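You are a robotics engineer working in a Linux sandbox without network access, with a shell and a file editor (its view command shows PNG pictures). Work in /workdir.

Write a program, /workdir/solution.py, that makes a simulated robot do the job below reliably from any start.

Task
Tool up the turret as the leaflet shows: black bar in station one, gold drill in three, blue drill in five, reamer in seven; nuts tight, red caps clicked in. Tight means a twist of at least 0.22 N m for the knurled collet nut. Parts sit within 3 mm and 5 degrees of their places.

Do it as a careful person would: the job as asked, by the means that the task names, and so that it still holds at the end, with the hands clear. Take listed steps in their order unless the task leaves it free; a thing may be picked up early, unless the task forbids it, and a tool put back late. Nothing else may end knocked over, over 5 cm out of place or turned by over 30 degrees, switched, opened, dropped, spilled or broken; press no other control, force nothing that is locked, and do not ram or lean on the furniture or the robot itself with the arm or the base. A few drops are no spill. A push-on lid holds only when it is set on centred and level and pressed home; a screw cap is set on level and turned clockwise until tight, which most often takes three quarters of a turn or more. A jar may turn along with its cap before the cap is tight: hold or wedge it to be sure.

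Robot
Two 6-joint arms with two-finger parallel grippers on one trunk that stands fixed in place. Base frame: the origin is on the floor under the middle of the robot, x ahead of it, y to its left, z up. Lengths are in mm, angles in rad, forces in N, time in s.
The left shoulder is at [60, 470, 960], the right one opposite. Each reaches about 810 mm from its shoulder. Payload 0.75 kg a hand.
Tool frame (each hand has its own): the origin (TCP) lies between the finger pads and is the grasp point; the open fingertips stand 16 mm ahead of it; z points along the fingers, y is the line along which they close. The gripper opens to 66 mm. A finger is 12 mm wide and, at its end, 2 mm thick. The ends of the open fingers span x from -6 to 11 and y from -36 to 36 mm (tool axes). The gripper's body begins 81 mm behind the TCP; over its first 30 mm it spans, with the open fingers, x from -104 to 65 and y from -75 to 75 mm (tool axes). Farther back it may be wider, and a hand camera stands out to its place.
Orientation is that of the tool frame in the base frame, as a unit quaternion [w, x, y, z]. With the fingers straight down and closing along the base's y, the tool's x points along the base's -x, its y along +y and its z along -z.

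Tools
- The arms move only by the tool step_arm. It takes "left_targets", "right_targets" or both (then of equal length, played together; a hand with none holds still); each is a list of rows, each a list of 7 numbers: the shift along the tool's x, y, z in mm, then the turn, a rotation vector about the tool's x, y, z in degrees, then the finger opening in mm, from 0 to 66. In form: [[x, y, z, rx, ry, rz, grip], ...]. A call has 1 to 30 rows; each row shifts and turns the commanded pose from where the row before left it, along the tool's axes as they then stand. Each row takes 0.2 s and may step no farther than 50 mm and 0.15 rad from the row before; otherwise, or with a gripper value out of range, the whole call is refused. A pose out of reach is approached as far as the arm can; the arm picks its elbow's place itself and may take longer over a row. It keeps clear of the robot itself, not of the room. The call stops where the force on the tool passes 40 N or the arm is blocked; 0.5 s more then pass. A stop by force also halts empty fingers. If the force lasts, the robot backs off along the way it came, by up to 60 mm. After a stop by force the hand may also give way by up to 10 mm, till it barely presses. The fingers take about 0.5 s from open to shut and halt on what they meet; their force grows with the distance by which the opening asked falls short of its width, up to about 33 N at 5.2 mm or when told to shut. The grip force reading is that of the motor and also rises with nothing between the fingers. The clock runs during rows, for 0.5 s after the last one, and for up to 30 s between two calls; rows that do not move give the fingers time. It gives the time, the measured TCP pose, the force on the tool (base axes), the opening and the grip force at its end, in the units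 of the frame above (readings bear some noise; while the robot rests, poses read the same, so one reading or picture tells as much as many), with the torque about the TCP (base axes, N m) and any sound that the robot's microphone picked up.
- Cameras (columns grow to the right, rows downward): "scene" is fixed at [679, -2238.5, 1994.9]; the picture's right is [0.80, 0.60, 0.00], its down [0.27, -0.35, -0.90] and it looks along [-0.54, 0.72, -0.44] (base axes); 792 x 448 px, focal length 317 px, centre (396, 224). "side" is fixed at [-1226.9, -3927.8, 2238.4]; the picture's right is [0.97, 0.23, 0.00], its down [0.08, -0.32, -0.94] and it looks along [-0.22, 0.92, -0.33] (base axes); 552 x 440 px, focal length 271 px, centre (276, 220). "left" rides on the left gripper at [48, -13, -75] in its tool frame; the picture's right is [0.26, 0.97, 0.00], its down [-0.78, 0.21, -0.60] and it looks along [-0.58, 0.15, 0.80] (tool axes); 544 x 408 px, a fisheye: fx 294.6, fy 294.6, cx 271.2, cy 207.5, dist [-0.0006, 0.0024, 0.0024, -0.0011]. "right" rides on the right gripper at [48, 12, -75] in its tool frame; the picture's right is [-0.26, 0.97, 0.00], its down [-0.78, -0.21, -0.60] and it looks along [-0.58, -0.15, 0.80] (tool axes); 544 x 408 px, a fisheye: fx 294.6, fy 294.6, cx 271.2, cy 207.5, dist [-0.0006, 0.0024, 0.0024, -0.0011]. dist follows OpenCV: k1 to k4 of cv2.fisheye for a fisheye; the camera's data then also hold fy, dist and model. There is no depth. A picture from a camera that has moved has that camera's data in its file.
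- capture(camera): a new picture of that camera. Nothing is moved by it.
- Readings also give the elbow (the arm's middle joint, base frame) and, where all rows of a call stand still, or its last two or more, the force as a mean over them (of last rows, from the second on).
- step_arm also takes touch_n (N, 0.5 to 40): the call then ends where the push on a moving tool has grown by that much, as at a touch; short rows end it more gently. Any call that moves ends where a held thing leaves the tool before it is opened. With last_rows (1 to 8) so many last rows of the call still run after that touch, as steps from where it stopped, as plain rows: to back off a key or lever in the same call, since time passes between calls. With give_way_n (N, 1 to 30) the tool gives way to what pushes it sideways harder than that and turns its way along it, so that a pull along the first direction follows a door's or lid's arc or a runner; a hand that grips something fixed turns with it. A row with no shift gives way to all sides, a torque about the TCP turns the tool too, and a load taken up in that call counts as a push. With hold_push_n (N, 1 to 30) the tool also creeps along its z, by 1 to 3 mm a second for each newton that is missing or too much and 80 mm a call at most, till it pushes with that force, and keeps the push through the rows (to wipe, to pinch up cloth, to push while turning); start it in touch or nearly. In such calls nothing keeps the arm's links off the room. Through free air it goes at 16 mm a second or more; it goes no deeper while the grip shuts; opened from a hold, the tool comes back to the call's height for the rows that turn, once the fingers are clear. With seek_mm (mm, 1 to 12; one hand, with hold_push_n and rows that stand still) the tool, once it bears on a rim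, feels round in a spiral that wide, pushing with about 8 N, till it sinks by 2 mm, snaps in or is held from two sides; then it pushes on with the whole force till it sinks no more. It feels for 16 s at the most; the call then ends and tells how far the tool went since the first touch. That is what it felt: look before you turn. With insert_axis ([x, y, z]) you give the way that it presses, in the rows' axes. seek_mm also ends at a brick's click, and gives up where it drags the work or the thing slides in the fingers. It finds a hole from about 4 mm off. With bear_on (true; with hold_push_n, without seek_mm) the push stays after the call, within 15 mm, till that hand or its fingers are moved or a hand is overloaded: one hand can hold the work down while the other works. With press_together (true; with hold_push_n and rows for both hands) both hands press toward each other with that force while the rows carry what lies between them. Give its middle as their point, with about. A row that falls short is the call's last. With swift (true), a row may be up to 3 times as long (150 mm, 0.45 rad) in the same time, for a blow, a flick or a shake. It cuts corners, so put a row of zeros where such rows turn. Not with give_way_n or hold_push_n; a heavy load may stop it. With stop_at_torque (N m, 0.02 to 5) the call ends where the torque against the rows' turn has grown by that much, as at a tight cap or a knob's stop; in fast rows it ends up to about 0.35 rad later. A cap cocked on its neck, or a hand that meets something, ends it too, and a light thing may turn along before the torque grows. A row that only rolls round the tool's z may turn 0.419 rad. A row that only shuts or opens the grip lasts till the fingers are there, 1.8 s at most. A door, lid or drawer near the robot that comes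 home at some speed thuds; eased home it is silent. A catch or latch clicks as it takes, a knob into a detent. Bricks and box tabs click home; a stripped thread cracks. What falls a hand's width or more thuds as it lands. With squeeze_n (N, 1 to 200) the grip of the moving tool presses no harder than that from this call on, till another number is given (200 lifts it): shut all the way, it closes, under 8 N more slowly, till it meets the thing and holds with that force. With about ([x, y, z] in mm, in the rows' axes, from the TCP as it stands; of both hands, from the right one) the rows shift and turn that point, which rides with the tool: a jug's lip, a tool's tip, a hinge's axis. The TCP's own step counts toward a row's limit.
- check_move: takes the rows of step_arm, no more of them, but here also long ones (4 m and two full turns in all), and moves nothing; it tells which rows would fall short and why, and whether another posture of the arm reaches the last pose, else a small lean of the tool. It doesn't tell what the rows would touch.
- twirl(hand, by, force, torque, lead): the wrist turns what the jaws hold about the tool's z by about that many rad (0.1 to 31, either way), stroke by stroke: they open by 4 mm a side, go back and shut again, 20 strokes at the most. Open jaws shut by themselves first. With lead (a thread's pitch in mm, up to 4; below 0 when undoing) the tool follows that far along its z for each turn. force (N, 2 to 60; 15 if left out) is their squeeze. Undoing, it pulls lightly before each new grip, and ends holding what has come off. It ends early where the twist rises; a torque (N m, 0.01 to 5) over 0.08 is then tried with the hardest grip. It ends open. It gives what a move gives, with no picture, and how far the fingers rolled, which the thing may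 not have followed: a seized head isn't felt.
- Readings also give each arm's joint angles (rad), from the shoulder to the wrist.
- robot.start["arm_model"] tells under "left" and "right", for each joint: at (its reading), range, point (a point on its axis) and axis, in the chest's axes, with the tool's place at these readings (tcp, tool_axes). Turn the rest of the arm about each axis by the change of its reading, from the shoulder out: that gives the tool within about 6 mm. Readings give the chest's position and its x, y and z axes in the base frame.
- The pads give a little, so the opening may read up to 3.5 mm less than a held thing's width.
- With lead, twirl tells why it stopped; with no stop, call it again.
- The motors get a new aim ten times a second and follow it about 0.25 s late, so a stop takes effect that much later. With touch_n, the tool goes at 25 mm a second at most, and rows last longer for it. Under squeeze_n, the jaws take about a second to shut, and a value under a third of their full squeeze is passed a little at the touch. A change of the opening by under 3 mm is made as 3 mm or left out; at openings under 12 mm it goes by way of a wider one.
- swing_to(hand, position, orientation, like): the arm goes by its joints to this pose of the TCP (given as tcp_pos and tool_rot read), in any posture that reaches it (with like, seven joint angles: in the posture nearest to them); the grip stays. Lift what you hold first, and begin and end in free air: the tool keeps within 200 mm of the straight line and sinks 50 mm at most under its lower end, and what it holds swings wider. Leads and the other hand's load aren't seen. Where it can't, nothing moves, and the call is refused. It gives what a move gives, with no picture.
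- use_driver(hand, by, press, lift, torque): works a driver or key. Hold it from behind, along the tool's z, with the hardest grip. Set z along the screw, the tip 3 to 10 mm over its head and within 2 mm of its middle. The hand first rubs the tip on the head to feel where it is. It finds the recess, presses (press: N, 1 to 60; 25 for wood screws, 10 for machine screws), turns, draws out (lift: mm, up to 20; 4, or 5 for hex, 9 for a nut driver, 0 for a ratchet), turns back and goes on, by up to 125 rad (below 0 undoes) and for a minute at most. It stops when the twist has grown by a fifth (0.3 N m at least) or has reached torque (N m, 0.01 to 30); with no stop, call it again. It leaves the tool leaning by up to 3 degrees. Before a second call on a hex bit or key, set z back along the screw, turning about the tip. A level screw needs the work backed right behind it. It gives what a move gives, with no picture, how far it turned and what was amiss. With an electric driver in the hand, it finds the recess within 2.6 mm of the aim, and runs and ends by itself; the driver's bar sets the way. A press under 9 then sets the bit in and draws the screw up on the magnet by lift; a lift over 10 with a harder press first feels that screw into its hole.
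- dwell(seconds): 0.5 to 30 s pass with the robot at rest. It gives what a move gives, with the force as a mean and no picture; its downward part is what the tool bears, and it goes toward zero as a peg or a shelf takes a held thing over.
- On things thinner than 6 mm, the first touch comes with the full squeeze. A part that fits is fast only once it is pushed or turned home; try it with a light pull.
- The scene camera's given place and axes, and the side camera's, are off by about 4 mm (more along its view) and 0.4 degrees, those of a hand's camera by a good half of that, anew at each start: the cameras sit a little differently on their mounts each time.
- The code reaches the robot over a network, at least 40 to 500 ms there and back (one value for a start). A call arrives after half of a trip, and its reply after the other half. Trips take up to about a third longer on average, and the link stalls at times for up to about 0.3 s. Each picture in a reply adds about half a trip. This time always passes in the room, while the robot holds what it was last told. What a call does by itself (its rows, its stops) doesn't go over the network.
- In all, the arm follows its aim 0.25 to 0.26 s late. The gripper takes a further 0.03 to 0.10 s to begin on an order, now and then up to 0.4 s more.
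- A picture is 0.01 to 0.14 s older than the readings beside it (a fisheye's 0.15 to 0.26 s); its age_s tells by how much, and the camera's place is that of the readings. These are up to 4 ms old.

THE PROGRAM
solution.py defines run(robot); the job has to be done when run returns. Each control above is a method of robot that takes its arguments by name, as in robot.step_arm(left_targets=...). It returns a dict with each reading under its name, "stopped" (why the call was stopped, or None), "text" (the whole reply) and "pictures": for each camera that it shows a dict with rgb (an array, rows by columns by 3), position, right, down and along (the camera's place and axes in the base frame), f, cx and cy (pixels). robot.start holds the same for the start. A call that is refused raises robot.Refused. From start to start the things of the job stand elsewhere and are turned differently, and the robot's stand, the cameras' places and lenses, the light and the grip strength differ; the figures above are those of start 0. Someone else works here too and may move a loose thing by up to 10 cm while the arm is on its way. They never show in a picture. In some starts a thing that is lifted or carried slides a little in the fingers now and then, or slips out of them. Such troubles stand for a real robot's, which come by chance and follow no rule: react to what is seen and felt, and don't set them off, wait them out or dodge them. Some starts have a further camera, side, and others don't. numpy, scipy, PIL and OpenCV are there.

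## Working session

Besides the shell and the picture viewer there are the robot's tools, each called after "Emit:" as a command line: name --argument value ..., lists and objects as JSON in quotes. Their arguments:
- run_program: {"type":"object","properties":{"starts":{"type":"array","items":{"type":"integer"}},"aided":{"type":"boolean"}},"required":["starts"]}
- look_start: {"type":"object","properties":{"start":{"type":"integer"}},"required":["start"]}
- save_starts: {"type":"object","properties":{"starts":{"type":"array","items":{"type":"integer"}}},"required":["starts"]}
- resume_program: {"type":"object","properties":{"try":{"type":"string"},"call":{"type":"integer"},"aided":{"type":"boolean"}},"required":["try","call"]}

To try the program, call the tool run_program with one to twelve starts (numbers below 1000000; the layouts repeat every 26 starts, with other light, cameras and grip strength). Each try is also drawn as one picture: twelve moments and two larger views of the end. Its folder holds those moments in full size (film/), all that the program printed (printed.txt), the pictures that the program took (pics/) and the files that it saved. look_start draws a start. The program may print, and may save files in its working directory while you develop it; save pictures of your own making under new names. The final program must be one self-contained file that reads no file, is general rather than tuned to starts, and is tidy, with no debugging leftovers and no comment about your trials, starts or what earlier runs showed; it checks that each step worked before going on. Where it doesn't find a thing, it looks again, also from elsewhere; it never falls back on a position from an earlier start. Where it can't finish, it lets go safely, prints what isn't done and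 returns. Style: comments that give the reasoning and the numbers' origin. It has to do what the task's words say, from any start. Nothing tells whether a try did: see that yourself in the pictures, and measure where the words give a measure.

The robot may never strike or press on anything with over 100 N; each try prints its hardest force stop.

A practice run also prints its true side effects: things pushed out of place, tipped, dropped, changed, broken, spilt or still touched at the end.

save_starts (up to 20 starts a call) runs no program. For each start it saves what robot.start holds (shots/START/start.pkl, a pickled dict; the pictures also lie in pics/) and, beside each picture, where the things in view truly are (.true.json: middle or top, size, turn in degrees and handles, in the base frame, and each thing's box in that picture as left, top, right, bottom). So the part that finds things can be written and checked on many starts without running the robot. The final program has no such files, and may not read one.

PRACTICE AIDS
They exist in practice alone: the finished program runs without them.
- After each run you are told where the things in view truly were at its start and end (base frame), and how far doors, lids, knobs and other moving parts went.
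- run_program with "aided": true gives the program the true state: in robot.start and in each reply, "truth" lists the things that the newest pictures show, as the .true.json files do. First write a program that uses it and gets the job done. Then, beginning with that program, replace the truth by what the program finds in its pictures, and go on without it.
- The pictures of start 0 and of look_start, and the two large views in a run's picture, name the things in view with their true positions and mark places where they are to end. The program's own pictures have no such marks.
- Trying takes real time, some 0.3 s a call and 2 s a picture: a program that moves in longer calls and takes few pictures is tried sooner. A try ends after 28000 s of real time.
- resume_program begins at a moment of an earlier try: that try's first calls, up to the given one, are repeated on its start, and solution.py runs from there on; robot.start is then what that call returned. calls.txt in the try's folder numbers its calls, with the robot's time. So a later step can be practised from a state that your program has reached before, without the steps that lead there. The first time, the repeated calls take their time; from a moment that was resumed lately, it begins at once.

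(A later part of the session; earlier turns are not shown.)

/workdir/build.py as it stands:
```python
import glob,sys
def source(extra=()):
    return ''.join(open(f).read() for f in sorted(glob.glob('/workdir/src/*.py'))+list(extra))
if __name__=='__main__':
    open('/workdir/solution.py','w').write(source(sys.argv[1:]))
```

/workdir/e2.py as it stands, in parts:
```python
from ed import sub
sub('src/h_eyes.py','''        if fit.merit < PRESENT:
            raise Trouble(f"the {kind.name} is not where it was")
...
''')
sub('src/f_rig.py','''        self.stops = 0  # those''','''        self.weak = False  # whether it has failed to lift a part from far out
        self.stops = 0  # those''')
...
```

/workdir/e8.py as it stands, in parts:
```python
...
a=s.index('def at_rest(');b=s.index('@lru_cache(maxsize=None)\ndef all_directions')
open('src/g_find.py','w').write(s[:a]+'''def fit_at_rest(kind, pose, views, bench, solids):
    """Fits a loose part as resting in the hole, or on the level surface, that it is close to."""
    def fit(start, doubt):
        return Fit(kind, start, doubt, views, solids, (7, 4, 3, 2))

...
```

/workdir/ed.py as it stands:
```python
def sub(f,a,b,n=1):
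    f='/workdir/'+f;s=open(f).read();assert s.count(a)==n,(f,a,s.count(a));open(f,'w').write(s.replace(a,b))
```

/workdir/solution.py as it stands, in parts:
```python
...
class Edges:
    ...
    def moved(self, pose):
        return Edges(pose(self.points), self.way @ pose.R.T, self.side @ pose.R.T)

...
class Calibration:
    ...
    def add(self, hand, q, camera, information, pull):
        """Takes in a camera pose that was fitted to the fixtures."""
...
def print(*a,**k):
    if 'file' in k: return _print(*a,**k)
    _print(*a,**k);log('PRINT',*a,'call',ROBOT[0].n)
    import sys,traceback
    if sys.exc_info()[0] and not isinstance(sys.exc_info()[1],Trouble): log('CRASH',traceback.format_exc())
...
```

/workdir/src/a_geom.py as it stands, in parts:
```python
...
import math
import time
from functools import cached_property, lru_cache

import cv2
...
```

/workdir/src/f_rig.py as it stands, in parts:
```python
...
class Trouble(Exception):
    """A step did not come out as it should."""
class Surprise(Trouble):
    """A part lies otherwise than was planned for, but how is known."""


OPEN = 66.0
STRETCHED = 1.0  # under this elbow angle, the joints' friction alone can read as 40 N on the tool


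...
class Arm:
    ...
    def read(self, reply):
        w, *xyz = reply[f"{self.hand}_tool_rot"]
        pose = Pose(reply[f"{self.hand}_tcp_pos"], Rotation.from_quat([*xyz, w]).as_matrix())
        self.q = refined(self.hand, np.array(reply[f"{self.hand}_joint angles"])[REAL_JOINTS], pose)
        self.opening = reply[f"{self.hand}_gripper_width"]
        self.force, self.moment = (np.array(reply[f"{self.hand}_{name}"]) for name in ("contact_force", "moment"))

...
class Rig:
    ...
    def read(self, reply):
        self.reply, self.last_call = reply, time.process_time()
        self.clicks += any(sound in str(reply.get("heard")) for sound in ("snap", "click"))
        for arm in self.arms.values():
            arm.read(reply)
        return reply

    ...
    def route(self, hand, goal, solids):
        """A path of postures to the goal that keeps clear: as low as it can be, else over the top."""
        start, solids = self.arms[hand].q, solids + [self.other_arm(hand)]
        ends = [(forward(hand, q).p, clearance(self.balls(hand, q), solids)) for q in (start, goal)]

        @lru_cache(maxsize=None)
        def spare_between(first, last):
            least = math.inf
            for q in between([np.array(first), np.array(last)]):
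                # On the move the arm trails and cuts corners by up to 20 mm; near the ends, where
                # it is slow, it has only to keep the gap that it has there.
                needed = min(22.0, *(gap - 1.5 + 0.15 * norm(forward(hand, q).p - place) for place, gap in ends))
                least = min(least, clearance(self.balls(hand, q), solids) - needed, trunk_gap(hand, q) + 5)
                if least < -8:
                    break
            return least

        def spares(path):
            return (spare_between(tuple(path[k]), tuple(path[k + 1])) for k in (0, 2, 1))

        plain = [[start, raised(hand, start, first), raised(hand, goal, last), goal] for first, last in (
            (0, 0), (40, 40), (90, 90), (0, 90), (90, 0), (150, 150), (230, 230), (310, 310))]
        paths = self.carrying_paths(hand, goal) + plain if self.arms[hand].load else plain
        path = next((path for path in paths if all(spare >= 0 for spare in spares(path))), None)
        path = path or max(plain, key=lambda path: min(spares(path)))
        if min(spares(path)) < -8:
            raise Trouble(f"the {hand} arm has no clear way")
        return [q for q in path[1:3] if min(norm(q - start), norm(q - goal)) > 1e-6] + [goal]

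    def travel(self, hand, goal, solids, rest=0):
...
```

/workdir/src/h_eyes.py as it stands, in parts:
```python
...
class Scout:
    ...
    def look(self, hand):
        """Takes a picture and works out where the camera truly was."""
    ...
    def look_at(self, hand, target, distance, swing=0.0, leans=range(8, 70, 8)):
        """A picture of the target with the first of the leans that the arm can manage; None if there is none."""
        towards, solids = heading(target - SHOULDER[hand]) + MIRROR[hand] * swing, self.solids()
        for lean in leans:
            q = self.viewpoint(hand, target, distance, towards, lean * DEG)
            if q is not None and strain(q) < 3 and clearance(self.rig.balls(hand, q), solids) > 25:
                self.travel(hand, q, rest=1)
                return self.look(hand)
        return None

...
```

```bash
cd /workdir; python3 - <<'E'
from ed import sub
sub('src/f_rig.py','''    """A part lies otherwise than was planned for, but how is known."""
''','''    """A part lies otherwise than was planned for, but how is known."""


class NoWay(Trouble):
    """No path to a posture keeps clear; the arm has not moved."""
''')
sub('src/f_rig.py','raise Trouble(f"the {hand} arm has no clear way")','raise NoWay(f"the {hand} arm has no clear way")')
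sub('src/h_eyes.py','''                self.travel(hand, q, rest=1)
                return self.look(hand)
''','''                with suppress(NoWay):
                    self.travel(hand, q, rest=1)
                    return self.look(hand)
''')
sub('src/a_geom.py','import time\nfrom functools','import time\nfrom contextlib import suppress\nfrom functools')
E
python3 build.py; python3 - <<'E'
import ast,re,collections
src=open('/workdir/solution.py').read();tree=ast.parse(src)
names=collections.Counter(re.findall(r'[A-Za-z_][A-Za-z_0-9]*',re.sub(r'(?s)""".*?"""|#[^\n]*','',src)))
defs=set()
for n in ast.walk(tree):
    if isinstance(n,(ast.FunctionDef,ast.ClassDef)): defs.add(n.name)
    if isinstance(n,ast.Attribute) and isinstance(n.ctx,ast.Store): defs.add(n.attr)
for n in tree.body:
    if isinstance(n,ast.Assign):
        for t in n.targets:
            for m in ast.walk(t):
                if isinstance(m,ast.Name): defs.add(m.id)
print('once:',[d for d in defs if names[d]<2 and not d.startswith('__')])
# attributes stored but never loaded
loads={n.attr for n in ast.walk(tree) if isinstance(n,ast.Attribute) and isinstance(n.ctx,ast.Load)}
print('never loaded:',{n.attr for n in ast.walk(tree) if isinstance(n,ast.Attribute) and isinstance(n.ctx,ast.Store)}-loads)
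# unused args / locals
for f in ast.walk(tree):
    if isinstance(f,ast.FunctionDef):
        L={n.id for n in ast.walk(f) if isinstance(n,ast.Name) and isinstance(n.ctx,ast.Load)}
        S={n.id for n in ast.walk(f) if isinstance(n,ast.Name) and isinstance(n.ctx,ast.Store)}|{a.arg for a in f.args.args}
        u=S-L-{'_','self'}
        if u: print(f.name,u)
print(max(map(len,src.split('\n'))),src.count('\n'))
print([l for l in src.split('\n') if re.search(r'\b(open\(|pickle|truth|trial|start \d|earlier run|debug|TODO)',l)])
E
```

```text
once: ['wrap', 'run']
never loaded: {'reply', 'information', 'low'}
134 3062
[]
```

```bash
cd /workdir; sed -n 40,270p src/a_geom.py; cat src/d_parts.py
```

```text
def turn(w):
    """The rotation matrix of a rotation vector."""
    return cv2.Rodrigues(np.asarray(w, float))[0]


def turn_of(R):
    return Rotation.from_matrix(R).as_rotvec()


def turn_onto(a, b):
    """The least rotation that takes direction a to direction b."""
    axis = cross(a, b)
    return turn((unit(axis) if norm(axis) > 1e-9 else across(a)[0]) * angle_between(a, b))


def about_z(a):
    c, s = math.cos(a), math.sin(a)
    return np.array([[c, -s, 0], [s, c, 0], [0, 0, 1.0]])


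def about_y(a):
    c, s = math.cos(a), math.sin(a)
    return np.array([[c, 0, s], [0, 1.0, 0], [-s, 0, c]])


def across(axis):
    """Two unit vectors square to the axis and to each other."""
    u = unit(cross(UP if abs(axis[2]) < 0.9 else [0, 1.0, 0], axis))
    return u, cross(axis, u)


def heading(v):
    return math.atan2(v[1], v[0])


def flat(a):
    return np.array([math.cos(a), math.sin(a), 0.0])


def along(axis):
    """Axes with z along this one and y level."""
    return about_z(heading(axis)) @ about_y(angle_between(UP, axis))


class Pose:
    """A rigid frame: p is its origin, the columns of R are its axes."""

    def __init__(self, p, R=None):
        self.p = np.array(p, float)
        self.R = np.eye(3) if R is None else R

    def __matmul__(self, other):
        return Pose(self.p + self.R @ other.p, self.R @ other.R)

    def __call__(self, points):
        return np.asarray(points, float) @ self.R.T + self.p

    def inv(self):
        return Pose(-self.R.T @ self.p, self.R.T)

    def shifted(self, d):
        return Pose(self.p + d, self.R)

    def nudged(self, step):
        """Shifted by step[:3] and turned about its own origin by the rotation vector step[3:]."""
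        return Pose(self.p + step[:3], turn(step[3:]) @ self.R)

    def turned(self, R, centre):
        return Pose(centre + R @ (self.p - centre), R @ self.R)

    def step_to(self, other):
        return np.r_[other.p - self.p, turn_of(other.R @ self.R.T)]


def aimed(towards, lean):
    """Tool axes with the fingers down, leaning so that they point towards that heading.

    The fingers close level. With a lean above 0 the camera is under the hand.
    """
    return about_z(towards) @ about_y(-lean) @ np.diag([-1.0, 1.0, -1.0])


# -------------------------------------------------------------------------------- kinematics
# The links of robot.start["arm_model"], folded back to zero joint angles: a shoulder, an offset
# elbow and a wrist whose three axes meet. The arms are mirror images, hence the sign.
UPPER_ARM = np.array([59.6, 0.0, 300.0])
FOREARM, WRIST_TO_TCP = 300.0, 199.7
MIRROR = {"left": -1, "right": 1}
SHOULDER = {"left": np.array([60.0, 470.0, 960.0]), "right": np.array([60.0, -470.0, 960.0])}
REAL_JOINTS = [0, 1, 3, 4, 5, 6]  # the third of the seven readings is no joint
# Plans keep within the joints' ranges less a reserve, which is for the corrections on the way. The
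# elbow and the wrist also keep from going straight, where a small move needs a large one of a joint.
JOINT_LOW = np.array([-1.9, -1.7, 0.38, -2.9, 0.20, -2.97])
JOINT_HIGH = np.array([1.9, 1.18, 2.95, 2.9, 2.14, 2.97])
JOINT_RESERVE = np.array([0.07, 0.07, 0.15, 0.07, 0.07, 0.07])


def links(hand, q):
    """The tool's pose, the joints' places (shoulder, elbow, wrist) and their six axes."""
    s = MIRROR[hand]
    R1 = about_z(s * q[0])
    R2 = R1 @ about_y(q[1])
    R3 = R2 @ about_y(q[2])
    R4 = R3 @ about_z(s * q[3])
    R6 = R4 @ about_y(q[4]) @ about_z(s * q[5])
    elbow = SHOULDER[hand] + R2 @ UPPER_ARM
    wrist = elbow + R3[:, 2] * FOREARM
    axes = np.array([s * UP, R1[:, 1], R1[:, 1], s * R3[:, 2], R4[:, 1], s * R6[:, 2]])
    return Pose(wrist + R6[:, 2] * WRIST_TO_TCP, R6), np.array([SHOULDER[hand], elbow, wrist]), axes


def forward(hand, q):
    return links(hand, q)[0]


def jacobian(hand, q, point=None):
    """Shift of the point (the TCP if none is given) and turn of the tool for each joint."""
    tool, places, axes = links(hand, q)
    lever = (tool.p if point is None else point) - places[[0, 0, 1, 2, 2, 2]]
    return np.hstack([cross(axes, lever), axes]).T


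def inverse(hand, pose):
    """The joint angles for a tool pose, elbow up and wrist bent down; None if it is too far."""
    s = MIRROR[hand]
    w = pose.p - pose.R[:, 2] * WRIST_TO_TCP - SHOULDER[hand]
    upper, offset = norm(UPPER_ARM), math.atan2(UPPER_ARM[0], UPPER_ARM[2])
    c = (w @ w - upper ** 2 - FOREARM ** 2) / (2 * upper * FOREARM)
    if abs(c) > 1:
        return None
    bend = math.acos(c)
    swing = heading(w)
    lift = (math.atan2(math.hypot(w[0], w[1]), w[2]) - offset
            - math.atan2(FOREARM * math.sin(bend), upper + FOREARM * c))
    M = (about_z(swing) @ about_y(lift + bend + offset)).T @ pose.R
    return np.array([s * swing, lift, bend + offset, s * math.atan2(M[1, 2], M[0, 2]),
                     math.acos(max(-1.0, min(1.0, M[2, 2]))), s * math.atan2(M[2, 1], -M[2, 0])])


def joint_room(q):
    """How far the nearest joint is from the end of its usable range; below 0 outside it."""
    return -1.0 if q is None else float(min((q - JOINT_LOW).min(), (JOINT_HIGH - q).min()))


def beyond_reserve(q):
    return q is None or bool(((q < JOINT_LOW - JOINT_RESERVE) | (q > JOINT_HIGH + JOINT_RESERVE)).any())


# ------------------------------------------------------------------------------------ solids
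class Prism:
    """An upright convex prism; corners go counter-clockwise in the frame of the pose."""

    def __init__(self, name, pose, corners, low, high):
        self.name, self.pose, self.low, self.high = name, pose, low, high
        self.corners = np.asarray(corners, float)
        sides = np.roll(self.corners, -1, 0) - self.corners
        out = np.c_[sides[:, 1], -sides[:, 0], np.zeros(len(sides))]
        out /= np.linalg.norm(out, axis=1)[:, None]
        self.normals = np.vstack([out, UP, -UP]) @ pose.R.T
        self.offsets = np.r_[(out[:, :2] * self.corners).sum(1), high, -low] + self.normals @ pose.p
        middle = self.corners.mean(0)
        self.centre = pose([*middle, (low + high) / 2])
        self.reach = math.hypot(np.linalg.norm(self.corners - middle, axis=1).max(), (high - low) / 2)

    def distance(self, points):
        d = points @ self.normals.T - self.offsets
        side, top = d[..., :-2].max(-1), d[..., -2:].max(-1)
        return np.where((side > 0) & (top > 0), np.hypot(side, top), np.maximum(side, top))

    def hides(self, eye, points, grow=0.0):
        """Whether the line from the eye to each point passes through the solid."""
        gap = self.offsets + grow - self.normals @ eye
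        rate = (points - eye) @ self.normals.T
        t = gap / np.where(np.abs(rate) < 1e-9, 1e-9, rate)
        enter = np.where(rate < 0, t, 0).max(-1)
        leave = np.where(rate >= 0, t, 1).min(-1)
        return np.maximum(enter, 0) < np.minimum(leave, 1)


class Rod:
    """A cylinder from the foot along the axis."""

    def __init__(self, name, foot, axis, length, radius):
        self.name, self.foot, self.axis, self.length, self.radius = name, foot, axis, length, radius
        self.centre = foot + axis * length / 2
        self.reach = math.hypot(radius, length / 2)

    def distance(self, points):
        d = points - self.centre
        along = d @ self.axis
        side = np.sqrt(np.maximum((d * d).sum(-1) - along ** 2, 0)) - self.radius
        end = np.abs(along) - self.length / 2
        return np.where((side > 0) & (end > 0), np.hypot(side, end), np.maximum(side, end))

    def hides(self, eye, points, grow=0.0):
        e, d = eye - self.centre, points - eye
        e_along, d_along = e @ self.axis, d @ self.axis
        d_along = np.where(np.abs(d_along) < 1e-9, 1e-9, d_along)
        a = np.maximum((d * d).sum(-1) - d_along ** 2, 1e-9)
        b = d @ e - d_along * e_along
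        disc = b * b - a * (e @ e - e_along ** 2 - (self.radius + grow) ** 2)
        root = np.sqrt(np.maximum(disc, 0))
        half = self.length / 2 + grow
        t1, t2 = (-half - e_along) / d_along, (half - e_along) / d_along
        enter = np.maximum(np.maximum((-b - root) / a, np.minimum(t1, t2)), 0)
        leave = np.minimum(np.minimum((-b + root) / a, np.maximum(t1, t2)), 1)
        return (disc > 0) & (enter < leave)


def rectangle(x0, x1, y0, y1):
    return [(x0, y0), (x1, y0), (x1, y1), (x0, y1)]


def near_sight(solids, eye, point, within):
    """The solids that may come within so much of the line from the eye to the point."""
    sight = point - eye
    offsets = np.array([solid.centre for solid in solids]).reshape(-1, 3) - eye
    gaps = np.linalg.norm(offsets - np.outer(np.clip(offsets @ sight / (sight @ sight), 0, 1), sight), axis=1)
    return [solid for solid, gap in zip(solids, gaps) if gap < solid.reach + within]


def hidden(solids, eye, points, grow=0.0):
    out = np.zeros(points.shape[:-1], bool)
    if out.size == 0:
        return out
    cloud = points.reshape(-1, 3)
    middle = cloud.mean(0)
    for solid in near_sight(solids, eye, middle, np.sqrt(((cloud - middle) ** 2).sum(1).max()) + 2 * abs(grow)):
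        out |= solid.hides(eye, points, grow)


# ---------------------------------------------------------------------------------- the parts
class Kind:
    """A turned part. Its own frame has the origin at the foot and z along the axis.

    sections lists, from the foot up, each one's top, its radius at the bottom and at the top.
    grips are the heights to hold it at, best first; coloured is the stretch that has its colour.
    bore is the radius of the hole in its top, foot_bore that of a different one in its foot.
    """

    def __init__(self, name, colour, sections, bore, grips, coloured=None, foot_bore=0):
        self.name, self.colour, self.grips, self.bore, self.foot_bore = name, colour, grips, bore, foot_bore
        tops = [top for top, _, _ in sections]
        self.sections = [(low, *section) for low, section in zip([0.0] + tops, sections)]
        self.length = tops[-1]
        self.coloured = coloured or (0.0, self.length)
        self.radius = max(r for _, _, r in sections)
        self.stands = self.length < 10 * self.radius_at(0)  # what is more slender needs a hole to stand in

    def radius_at(self, z):
        low, top, first, last = next((s for s in self.sections if z <= s[1]), self.sections[-1])
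        return first + (last - first) * (z - low) / (top - low)

    def rods(self, pose):
        return [Rod(self.name, pose(UP * low), pose.R[:, 2], top - low, max(first, last))
                for low, top, first, last in self.sections]

    @cached_property
    def balls(self):
        out = []
        for low, top, first, last in self.sections:
            size = min(6.0, (top - low) / 2)
            ring = max(first, last) - size
            for z in np.linspace(low + size, top - size, math.ceil((top - low) / (1.6 * size))):
                out += [(*(ring * flat(a))[:2], z, size)
                        for a in np.linspace(0, 2 * math.pi, 1 + round(4.5 * ring / size), endpoint=False)]
        return np.array(out)

    @cached_property
    def core(self):
        """Points that lie inside the outline from any side."""
        return np.array([UP * z + 0.55 * self.radius_at(z) * flat(1.7 * k)
                         for k, z in enumerate(np.linspace(self.coloured[0] + 3, self.coloured[1] - 3, 40))])

    def lying_axis(self, towards):
        """The axis of the part as it lies on its side, with its top end towards that heading."""
        slants = np.arange(50, 111) * DEG
        heights = [self.resting(about_y(a)[:, 2], np.zeros(3))(UP * self.balance)[2] for a in slants]
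        return about_z(towards) @ about_y(slants[np.argmin(heights)])[:, 2]

    @cached_property
    def balance(self):
        """The height of its centre of mass."""
        return np.average([(low + top) / 2 for low, top, _, _ in self.sections],
                          weights=[(top - low) * (first + last) ** 2 for low, top, first, last in self.sections])

    @cached_property
    def mass(self):
        """Roughly, in kg, as if it were solid steel."""
        return 7.85e-6 * math.pi * sum((top - low) * ((first + last) / 2) ** 2 for low, top, first, last in self.sections)

    def end_for_end(self, pose):
        return pose @ Pose(UP * self.length, about_y(math.pi))

    def lowest(self, pose):
        """The part's lowest point; on end, the middle of its lower face."""
        axis = pose.R[:, 2]
        down = unit(axis * axis[2] - UP) * (abs(axis[2]) < 0.9999)
        return min((pose.p + z * axis + r * down for low, top, first, last in self.sections
                    for z, r in ((low, first), (top, last))), key=lambda point: point[2])

    def resting(self, axis, place):
        """The pose with this axis that has the middle over the place and the lowest point on its level."""
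        pose = Pose(place - axis * self.length / 2, along(axis))
        return pose.shifted(UP * (place[2] - self.lowest(pose)[2]))

    def edges(self, pose, eye, spacing=2.0):
        """The rims and the outline as they show from the eye, in the base frame."""
        eye = pose.inv()(eye)
        found = []
        for i, (low, top, first, last) in enumerate(self.sections):
            below = self.sections[i - 1][3] if i else 0.0
            above = self.sections[i + 1][2:] if i + 1 < len(self.sections) else (0.0, 0.0)
            # A rim shows where the part steps in, or where a chamfer begins.
            for z, r, next_r in ((low, first, below), (top, last, min(above))):
                if r > next_r + 1:
                    found.append(Edges.circle(UP * z, r, round(2 * math.pi * r / spacing)))
            # Where the line of sight grazes the section, be it a cylinder or a cone.
            grazing = (first + (last - first) * (eye[2] - low) / (top - low)) / (norm(eye[:2]) + 1e-9)
            if abs(grazing) < 0.95 and top - low > 3:
                for side in (-1, 1):
                    out = flat(heading(eye) + side * math.acos(grazing))
                    found.append(Edges.line(first * out + UP * (low + 1), last * out + UP * (top - 1), spacing))
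        for z, r, faces_eye in ((self.length, self.bore, eye[2] > self.length), (0.0, self.foot_bore, eye[2] < 0)):
            if r and faces_eye:
                found.append(Edges.circle(UP * z, r, round(2 * math.pi * r / spacing), 1))
        edges = Edges.joined(found)
        body = [Rod(self.name, UP * low, UP, top - low, min(first, last)) for low, top, first, last in self.sections]
        on_bore = edges.side.any(1)
        return edges[on_bore | ~hidden(body, eye, edges.points, -0.15)].moved(pose)


# Measured from close pictures; the diameters also by shutting the fingers on them.
SHANK = 36.5
BORING_HOLDER = Kind("boring holder", "black", [(SHANK, 9.75, 9.75), (70, 22.8, 22.8)], 9.9, [54, 67, 19, 8], (SHANK, 70))
COLLET_HOLDER = Kind("collet holder", "steel", [(SHANK, 9.75, 9.75), (53.8, 23, 23), (75.5, 15.9, 15.9)], 12.9, [65, 48, 74, 19, 8])
SLEEVE = Kind("reducing sleeve", "brass", [(29, 9.5, 9.5), (39, 15, 15)], 6.2, [38.5, 34, 42])
COLLET = Kind("spring collet", "steel", [(28, 9.3, 12), (36.3, 12, 12), (38, 12, 10.7)], 6.2, [36, 39.5])
NUT = Kind("collet nut", "black", [(25.8, 21, 21)], 8.9, [15, 23], foot_bore=16.4)
CAP = Kind("red cap", "red", [(14.5, 9.0, 9.4), (26, 15.2, 15.2), (27.6, 15.2, 13.5)], 0, [25.5, 20.5, 29, 5])
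GOLD_DRILL = Kind("gold drill", "brass", [(108.5, 5.8, 5.8), (112, 5.8, 0.5)], 0, [52, 74, 100])
BLACK_BAR = Kind("black bar", "black", [(98, 5.8, 5.8)], 0, [52, 70, 85])
REAMER = Kind("reamer", "steel", [(102, 5.8, 5.8)], 0, [52, 74, 95])
BLUE_DRILL = Kind("blue drill", "blue", [(74.5, 5.8, 5.8), (80, 5.8, 0.5)], 0, [52, 68])
TOOLS = [GOLD_DRILL, BLACK_BAR, REAMER, BLUE_DRILL]
KIT = 4 * [CAP] + 2 * [COLLET_HOLDER, COLLET, NUT, BORING_HOLDER, SLEEVE] + TOOLS


class Part:
    def __init__(self, kind, pose):
        self.kind = kind
        self.pose = pose  # None while it is held or lost
        self.grasp = None  # its pose in the frame of the tool that holds it
        self.step = None  # the step of the job that it has been fitted in

    @property
    def middle(self):
        return self.pose(UP * self.kind.length / 2)

    def solids(self, pose=None):
        return self.kind.rods(pose or self.pose)
```

```bash
cd /workdir; cat src/b_vision.py
```

```text
# ------------------------------------------------------------------------------------ camera
# Where each camera is meant to sit on its hand: the figures of the robot's description, with one
# more digit from the pictures' own data.
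MOUNTS = {hand: Pose([47.75, 12.65 * s, -74.5], Rotation.from_matrix(np.array(
    [[-0.2567 * s, 0.9665, 0], [-0.7751, -0.2060 * s, -0.5972], [-0.5773, -0.1532 * s, 0.8020]]).T).as_matrix())
    for hand, s in MIRROR.items()}


class Lens:
    """OpenCV's fisheye model, in the camera's own axes (right, down, along)."""

    def __init__(self, picture):
        self.f = np.array([picture["f"], picture.get("fy", picture["f"])], float)
        self.c = np.array([picture["cx"], picture["cy"]], float)
        self.k = [float(k) for k in picture["dist"]]
        self.height, self.width = picture["rgb"].shape[:2]

    def _stretch(self, theta):
        t, k = theta * theta, self.k
        return 1 + t * (k[0] + t * (k[1] + t * (k[2] + t * k[3])))

    def project(self, points):
        r = np.hypot(points[..., 0], points[..., 1]) + 1e-9
        theta = np.arctan2(r, points[..., 2])
        scale = theta * self._stretch(np.minimum(theta, 1.3)) / r
        return points[..., :2] * scale[..., None] * self.f + self.c

    def rays(self, pixels):
        d = (np.asarray(pixels, float) - self.c) / self.f
        bent = np.hypot(d[..., 0], d[..., 1]) + 1e-9
        theta = bent / self._stretch(bent / self._stretch(bent))
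        return np.concatenate([d * (np.sin(theta) / bent)[..., None], np.cos(theta)[..., None]], -1)


def sample(image, pixels, how=cv2.INTER_LINEAR):
    """The image's values at an array of pixel places; 0 outside it."""
    places = np.ascontiguousarray(pixels, np.float32).reshape(-1, 2)
    count = len(places)
    padded = np.zeros((count // 1024 + 1, 1024, 2), np.float32)
    padded.reshape(-1, 2)[:count] = np.clip(places, -1e4, 1e4)
    values = cv2.remap(image, padded, None, how).reshape(padded.size // 2, -1)[:count]
    return values.reshape(pixels.shape[:-1] + image.shape[2:])


# One finger as convex pieces (blade, knuckle, foot), in tool axes with y counted outward from the
# jaw. Triangulated from the hand cameras' pictures, with the opening as the base line.
TIP_BACK, TIP_FRONT, TIP_OUTER = np.array([(-1.1, 0, 16.3), (8.7, 0.05, 16.4), (8.55, 1.7, 16.8)])
BLADE_HEEL, BLADE_RIDGE = np.array([(-27.4, 7.3, -54.8), (14.0, 14.3, -11.2)])
FINGER_PIECES = [
    np.array([TIP_BACK, TIP_FRONT, TIP_OUTER, BLADE_HEEL, BLADE_RIDGE, (-24, 20, -55), (18, 5.5, -41), (20, 27, -41.5)]),
    np.array([(17.5 + 10 * math.cos(a), y, -49.5 + 10 * math.sin(a)) for y in (6.3, 26.8) for a in np.arange(12) / 1.9]),
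    np.array([(x, y, z) for x, z in ((-27, -55), (22, -55), (26, -72), (-20, -78)) for y in (7, 29)], float)]


def finger_points(points, side, opening):
    return (points + [0, opening / 2, 0]) * [1, side, 1]


class View:
    """A hand camera's picture, with the camera's true pose as well as it is known."""

    def __init__(self, hand, picture, q, opening):
        self.hand, self.q, self.opening = hand, q, opening
        self.lens = Lens(picture)
        self.rgb = np.ascontiguousarray(picture["rgb"][..., :3], np.uint8)
        self.camera = self.tool = self.free = None
        self.blockers = []  # the other arm and the load, which hide what is behind them
        self.anchored = False

    @property
    def image(self):
        return smoothed(self)

    @cached_property
    def blurred(self):
        return cv2.GaussianBlur(self.rgb, (0, 0), 1.0)

    def place(self, camera, mount):
        self.camera, self.tool = camera, camera @ mount.inv()

    def mask_fingers(self, mount, margin=4):
        """Marks as free the pixels that show neither a finger nor the lens's dark rim."""
        lens = self.lens
        free = np.zeros((lens.height, lens.width), np.uint8)
        cv2.circle(free, (round(lens.c[0]), round(lens.c[1])), round(1.04 * lens.f[0]), 1, -1)
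        share = np.linspace(0, 1, 7)[:, None, None, None]
        for side in (-1, 1):
            for piece in FINGER_PIECES:
                corners = mount.inv()(finger_points(piece, side, self.opening))
                # Straight edges bow in a fisheye, so points along them go into the outline too.
                cloud = (corners[:, None] * share + corners[None] * (1 - share)).reshape(-1, 3)
                cv2.fillConvexPoly(free, cv2.convexHull(np.round(lens.project(cloud)).astype(np.int32)), 0)
        disc = cv2.getStructuringElement(cv2.MORPH_ELLIPSE, (2 * margin + 1, 2 * margin + 1))
        self.free = cv2.erode(free, disc, borderValue=0)

    def project(self, points, camera=None):
        camera = camera or self.camera
        return self.lens.project((np.asarray(points, float) - camera.p) @ camera.R)

    def shows(self, points):
        return sample(self.free, self.project(points), cv2.INTER_NEAREST) > 0

    def on_level(self, pixels, z):
        rays = self.lens.rays(pixels) @ self.camera.R.T
        return self.camera.p + rays * ((z - self.camera.p[2]) / np.minimum(rays[..., 2], -1e-3))[..., None]


@lru_cache(maxsize=8)
def smoothed(view):
    """The picture without its grain. The root curve keeps edges between dark things in play."""
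    return cv2.GaussianBlur(np.float32(255 * (np.arange(256) / 255) ** 0.75)[view.rgb], (0, 0), 0.7)


# ------------------------------------------------------------------------------ edge fitting
class Edges:
    """Points on a model's edges.

    way is the edge's direction; side leads from the edge into the darker surface, and is zero
    where either side may be the darker one.
    """

    def __init__(self, points, way, side=None):
        self.points, self.way = np.asarray(points, float), np.asarray(way, float)
        self.side = np.zeros_like(self.points) if side is None else np.asarray(side, float)

    def __len__(self):
        return len(self.points)

    def __getitem__(self, keep):
        return Edges(self.points[keep], self.way[keep], self.side[keep])

    def moved(self, pose):
        return Edges(pose(self.points), self.way @ pose.R.T, self.side @ pose.R.T)

    @staticmethod
    def joined(many):
        return Edges(*(np.vstack([np.zeros((0, 3))] + [getattr(e, name) for e in many])
                       for name in ("points", "way", "side")))

    @staticmethod
    def line(a, b, spacing, side=(0, 0, 0)):
        a, b = np.asarray(a, float), np.asarray(b, float)
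        n = max(2, round(norm(b - a) / spacing))
        share = (np.arange(n)[:, None] + 0.5) / n
        return Edges(a + share * (b - a), np.tile(unit(b - a), (n, 1)), np.tile(side, (n, 1)))

    @staticmethod
    def circle(centre, radius, count, dark_inside=0, axis=UP):
        u, v = across(axis)
        a = np.arange(count)[:, None] * 2 * math.pi / count
        out = np.cos(a) * u + np.sin(a) * v
        return Edges(centre + radius * out, np.cos(a) * v - np.sin(a) * u, -dark_inside * out)


def finger_edges(opening):
    """The edges of the fingers that stand out against what lies behind: end, back and ridge."""
    lines = []
    for side in (-1, 1):
        inside = finger_points(np.array([4.0, 5.0, -7.0]), side, opening)
        for a, b, first, last in ((TIP_BACK, TIP_FRONT, 0.15, 0.85), (TIP_BACK, BLADE_HEEL, 0.03, 0.75),
                                  (TIP_OUTER, BLADE_RIDGE, 0.05, 0.95)):
            a, b = finger_points(a + np.outer([first, last], b - a), side, opening)
            lines.append(Edges.line(a, b, 1.0, inside - (a + b) / 2))
    return Edges.joined(lines)


def edge_frames(view, camera, edges):
    """Each point's pixel, the edge's normal there, and the shift along that normal for each mm."""
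    pixels = view.project(edges.points, camera)
    slope = (view.project(edges.points[:, None] + 0.05 * np.eye(3), camera) - pixels[:, None]) / 0.05
    way = np.einsum("nk,nkd->nd", edges.way, slope)
    way /= np.linalg.norm(way, axis=1)[:, None] + 1e-9
    normal = np.c_[-way[:, 1], way[:, 0]]
    return pixels, normal, np.einsum("nkd,nd->nk", slope, normal)


def find_edges(view, camera, edges, reach, masked=True):
    """Looks across each model edge for the picture's edge, up to reach pixels each way.

    Returns its offset in pixels, a weight from 0 to 1, the pixels for each mm that the point
    moves, and whether the point could be looked at.
    """
    pixels, normal, gain = edge_frames(view, camera, edges)
    steps = np.arange(-math.ceil(reach) - 2, math.ceil(reach) + 3, dtype=float)
    places = pixels[:, None] + steps[:, None] * normal[:, None]
    along = np.c_[normal[:, 1], -normal[:, 0]][:, None]
    profile = sum(sample(view.image, places + k * along) for k in (-1.0, 0.0, 1.0)) / 3
    change = (profile[:, 2:] - profile[:, :-2]) / 2
    strength = np.sqrt((change ** 2).mean(2))
    darker = np.sign((edges.side * gain).sum(1))[:, None]
    strength = np.where(darker * change.mean(2) > 0, 0, strength)
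    free = view.free if masked else np.ones_like(view.free)
    clear = sample(free, places[:, 1:-1], cv2.INTER_NEAREST) > 0
    before, middle, after = strength[:, :-2], strength[:, 1:-1], strength[:, 2:]
    peak = (middle >= before) & (middle > after) & clear[:, 1:-1]
    # The root keeps a strong stray edge from outbidding the near one.
    merit = np.where(peak, np.sqrt(middle) * np.exp(-0.5 * (steps[2:-2] / (0.7 * reach)) ** 2), 0)
    rows, best = np.arange(len(pixels)), merit.argmax(1)
    a, b, c = before[rows, best], middle[rows, best], after[rows, best]
    offset = steps[2:-2][best] + np.clip(0.5 * (a - c) / np.minimum(a - 2 * b + c, -1e-6), -0.5, 0.5)
    seen = clear[:, clear.shape[1] // 2]
    # Grain gives slopes of up to 1.5 levels a pixel; from 7.5 on an edge counts in full.
    weight = np.clip((b - 1.5) / 6, 0, 1) * (merit[rows, best] > 0) * seen
    return offset, weight, gain, seen


EDGE_NOISE = 1.0  # pixels; more than one point's scatter, as neighbours share their errors


def robust_step(rows, offset, weight, scale, prior, prior_step):
    """Least squares for rows @ step = offset with a prior, far points counting less and less.

    Returns the step, and the information matrix and vector that the edges alone give.
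    """
    step = np.zeros(rows.shape[1])
    for width in (2 * scale, scale, scale):
        w = weight / (1 + ((offset - rows @ step) / width) ** 2) ** 2 / EDGE_NOISE ** 2
        information, vector = (rows.T * w) @ rows, (rows.T * w) @ offset
        step = np.linalg.solve(information + prior, vector + prior @ prior_step)
    return step, information, vector


def agreement(offset, weight, seen):
    """The share of the points in view that lie on an edge of the picture."""
    return float((np.minimum(2 * weight, 1) * np.exp(-0.5 * (offset / 0.9) ** 2)).sum() / max(seen.sum(), 1))


def fit_camera(view, camera, doubt, edges, reaches, start=None, masked=True):
    """Moves the camera till the edges fall on those of its picture.

    Returns the pose, the edges' information about it, their agreement and how many were in view.
    """
    prior, fitted = np.linalg.inv(doubt), start or camera
    for reach in reaches:
        offset, weight, gain, seen = find_edges(view, fitted, edges, reach, masked)
        rows = -np.hstack([gain, cross(edges.points - fitted.p, gain)])
        step, information, vector = robust_step(rows, offset, weight, 0.4 * reach, prior, fitted.step_to(camera))
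        fitted = fitted.nudged(step)
    pull = vector - information @ step
    return fitted, (information, pull), agreement(offset - rows @ step, weight, seen), int(seen.sum())
```

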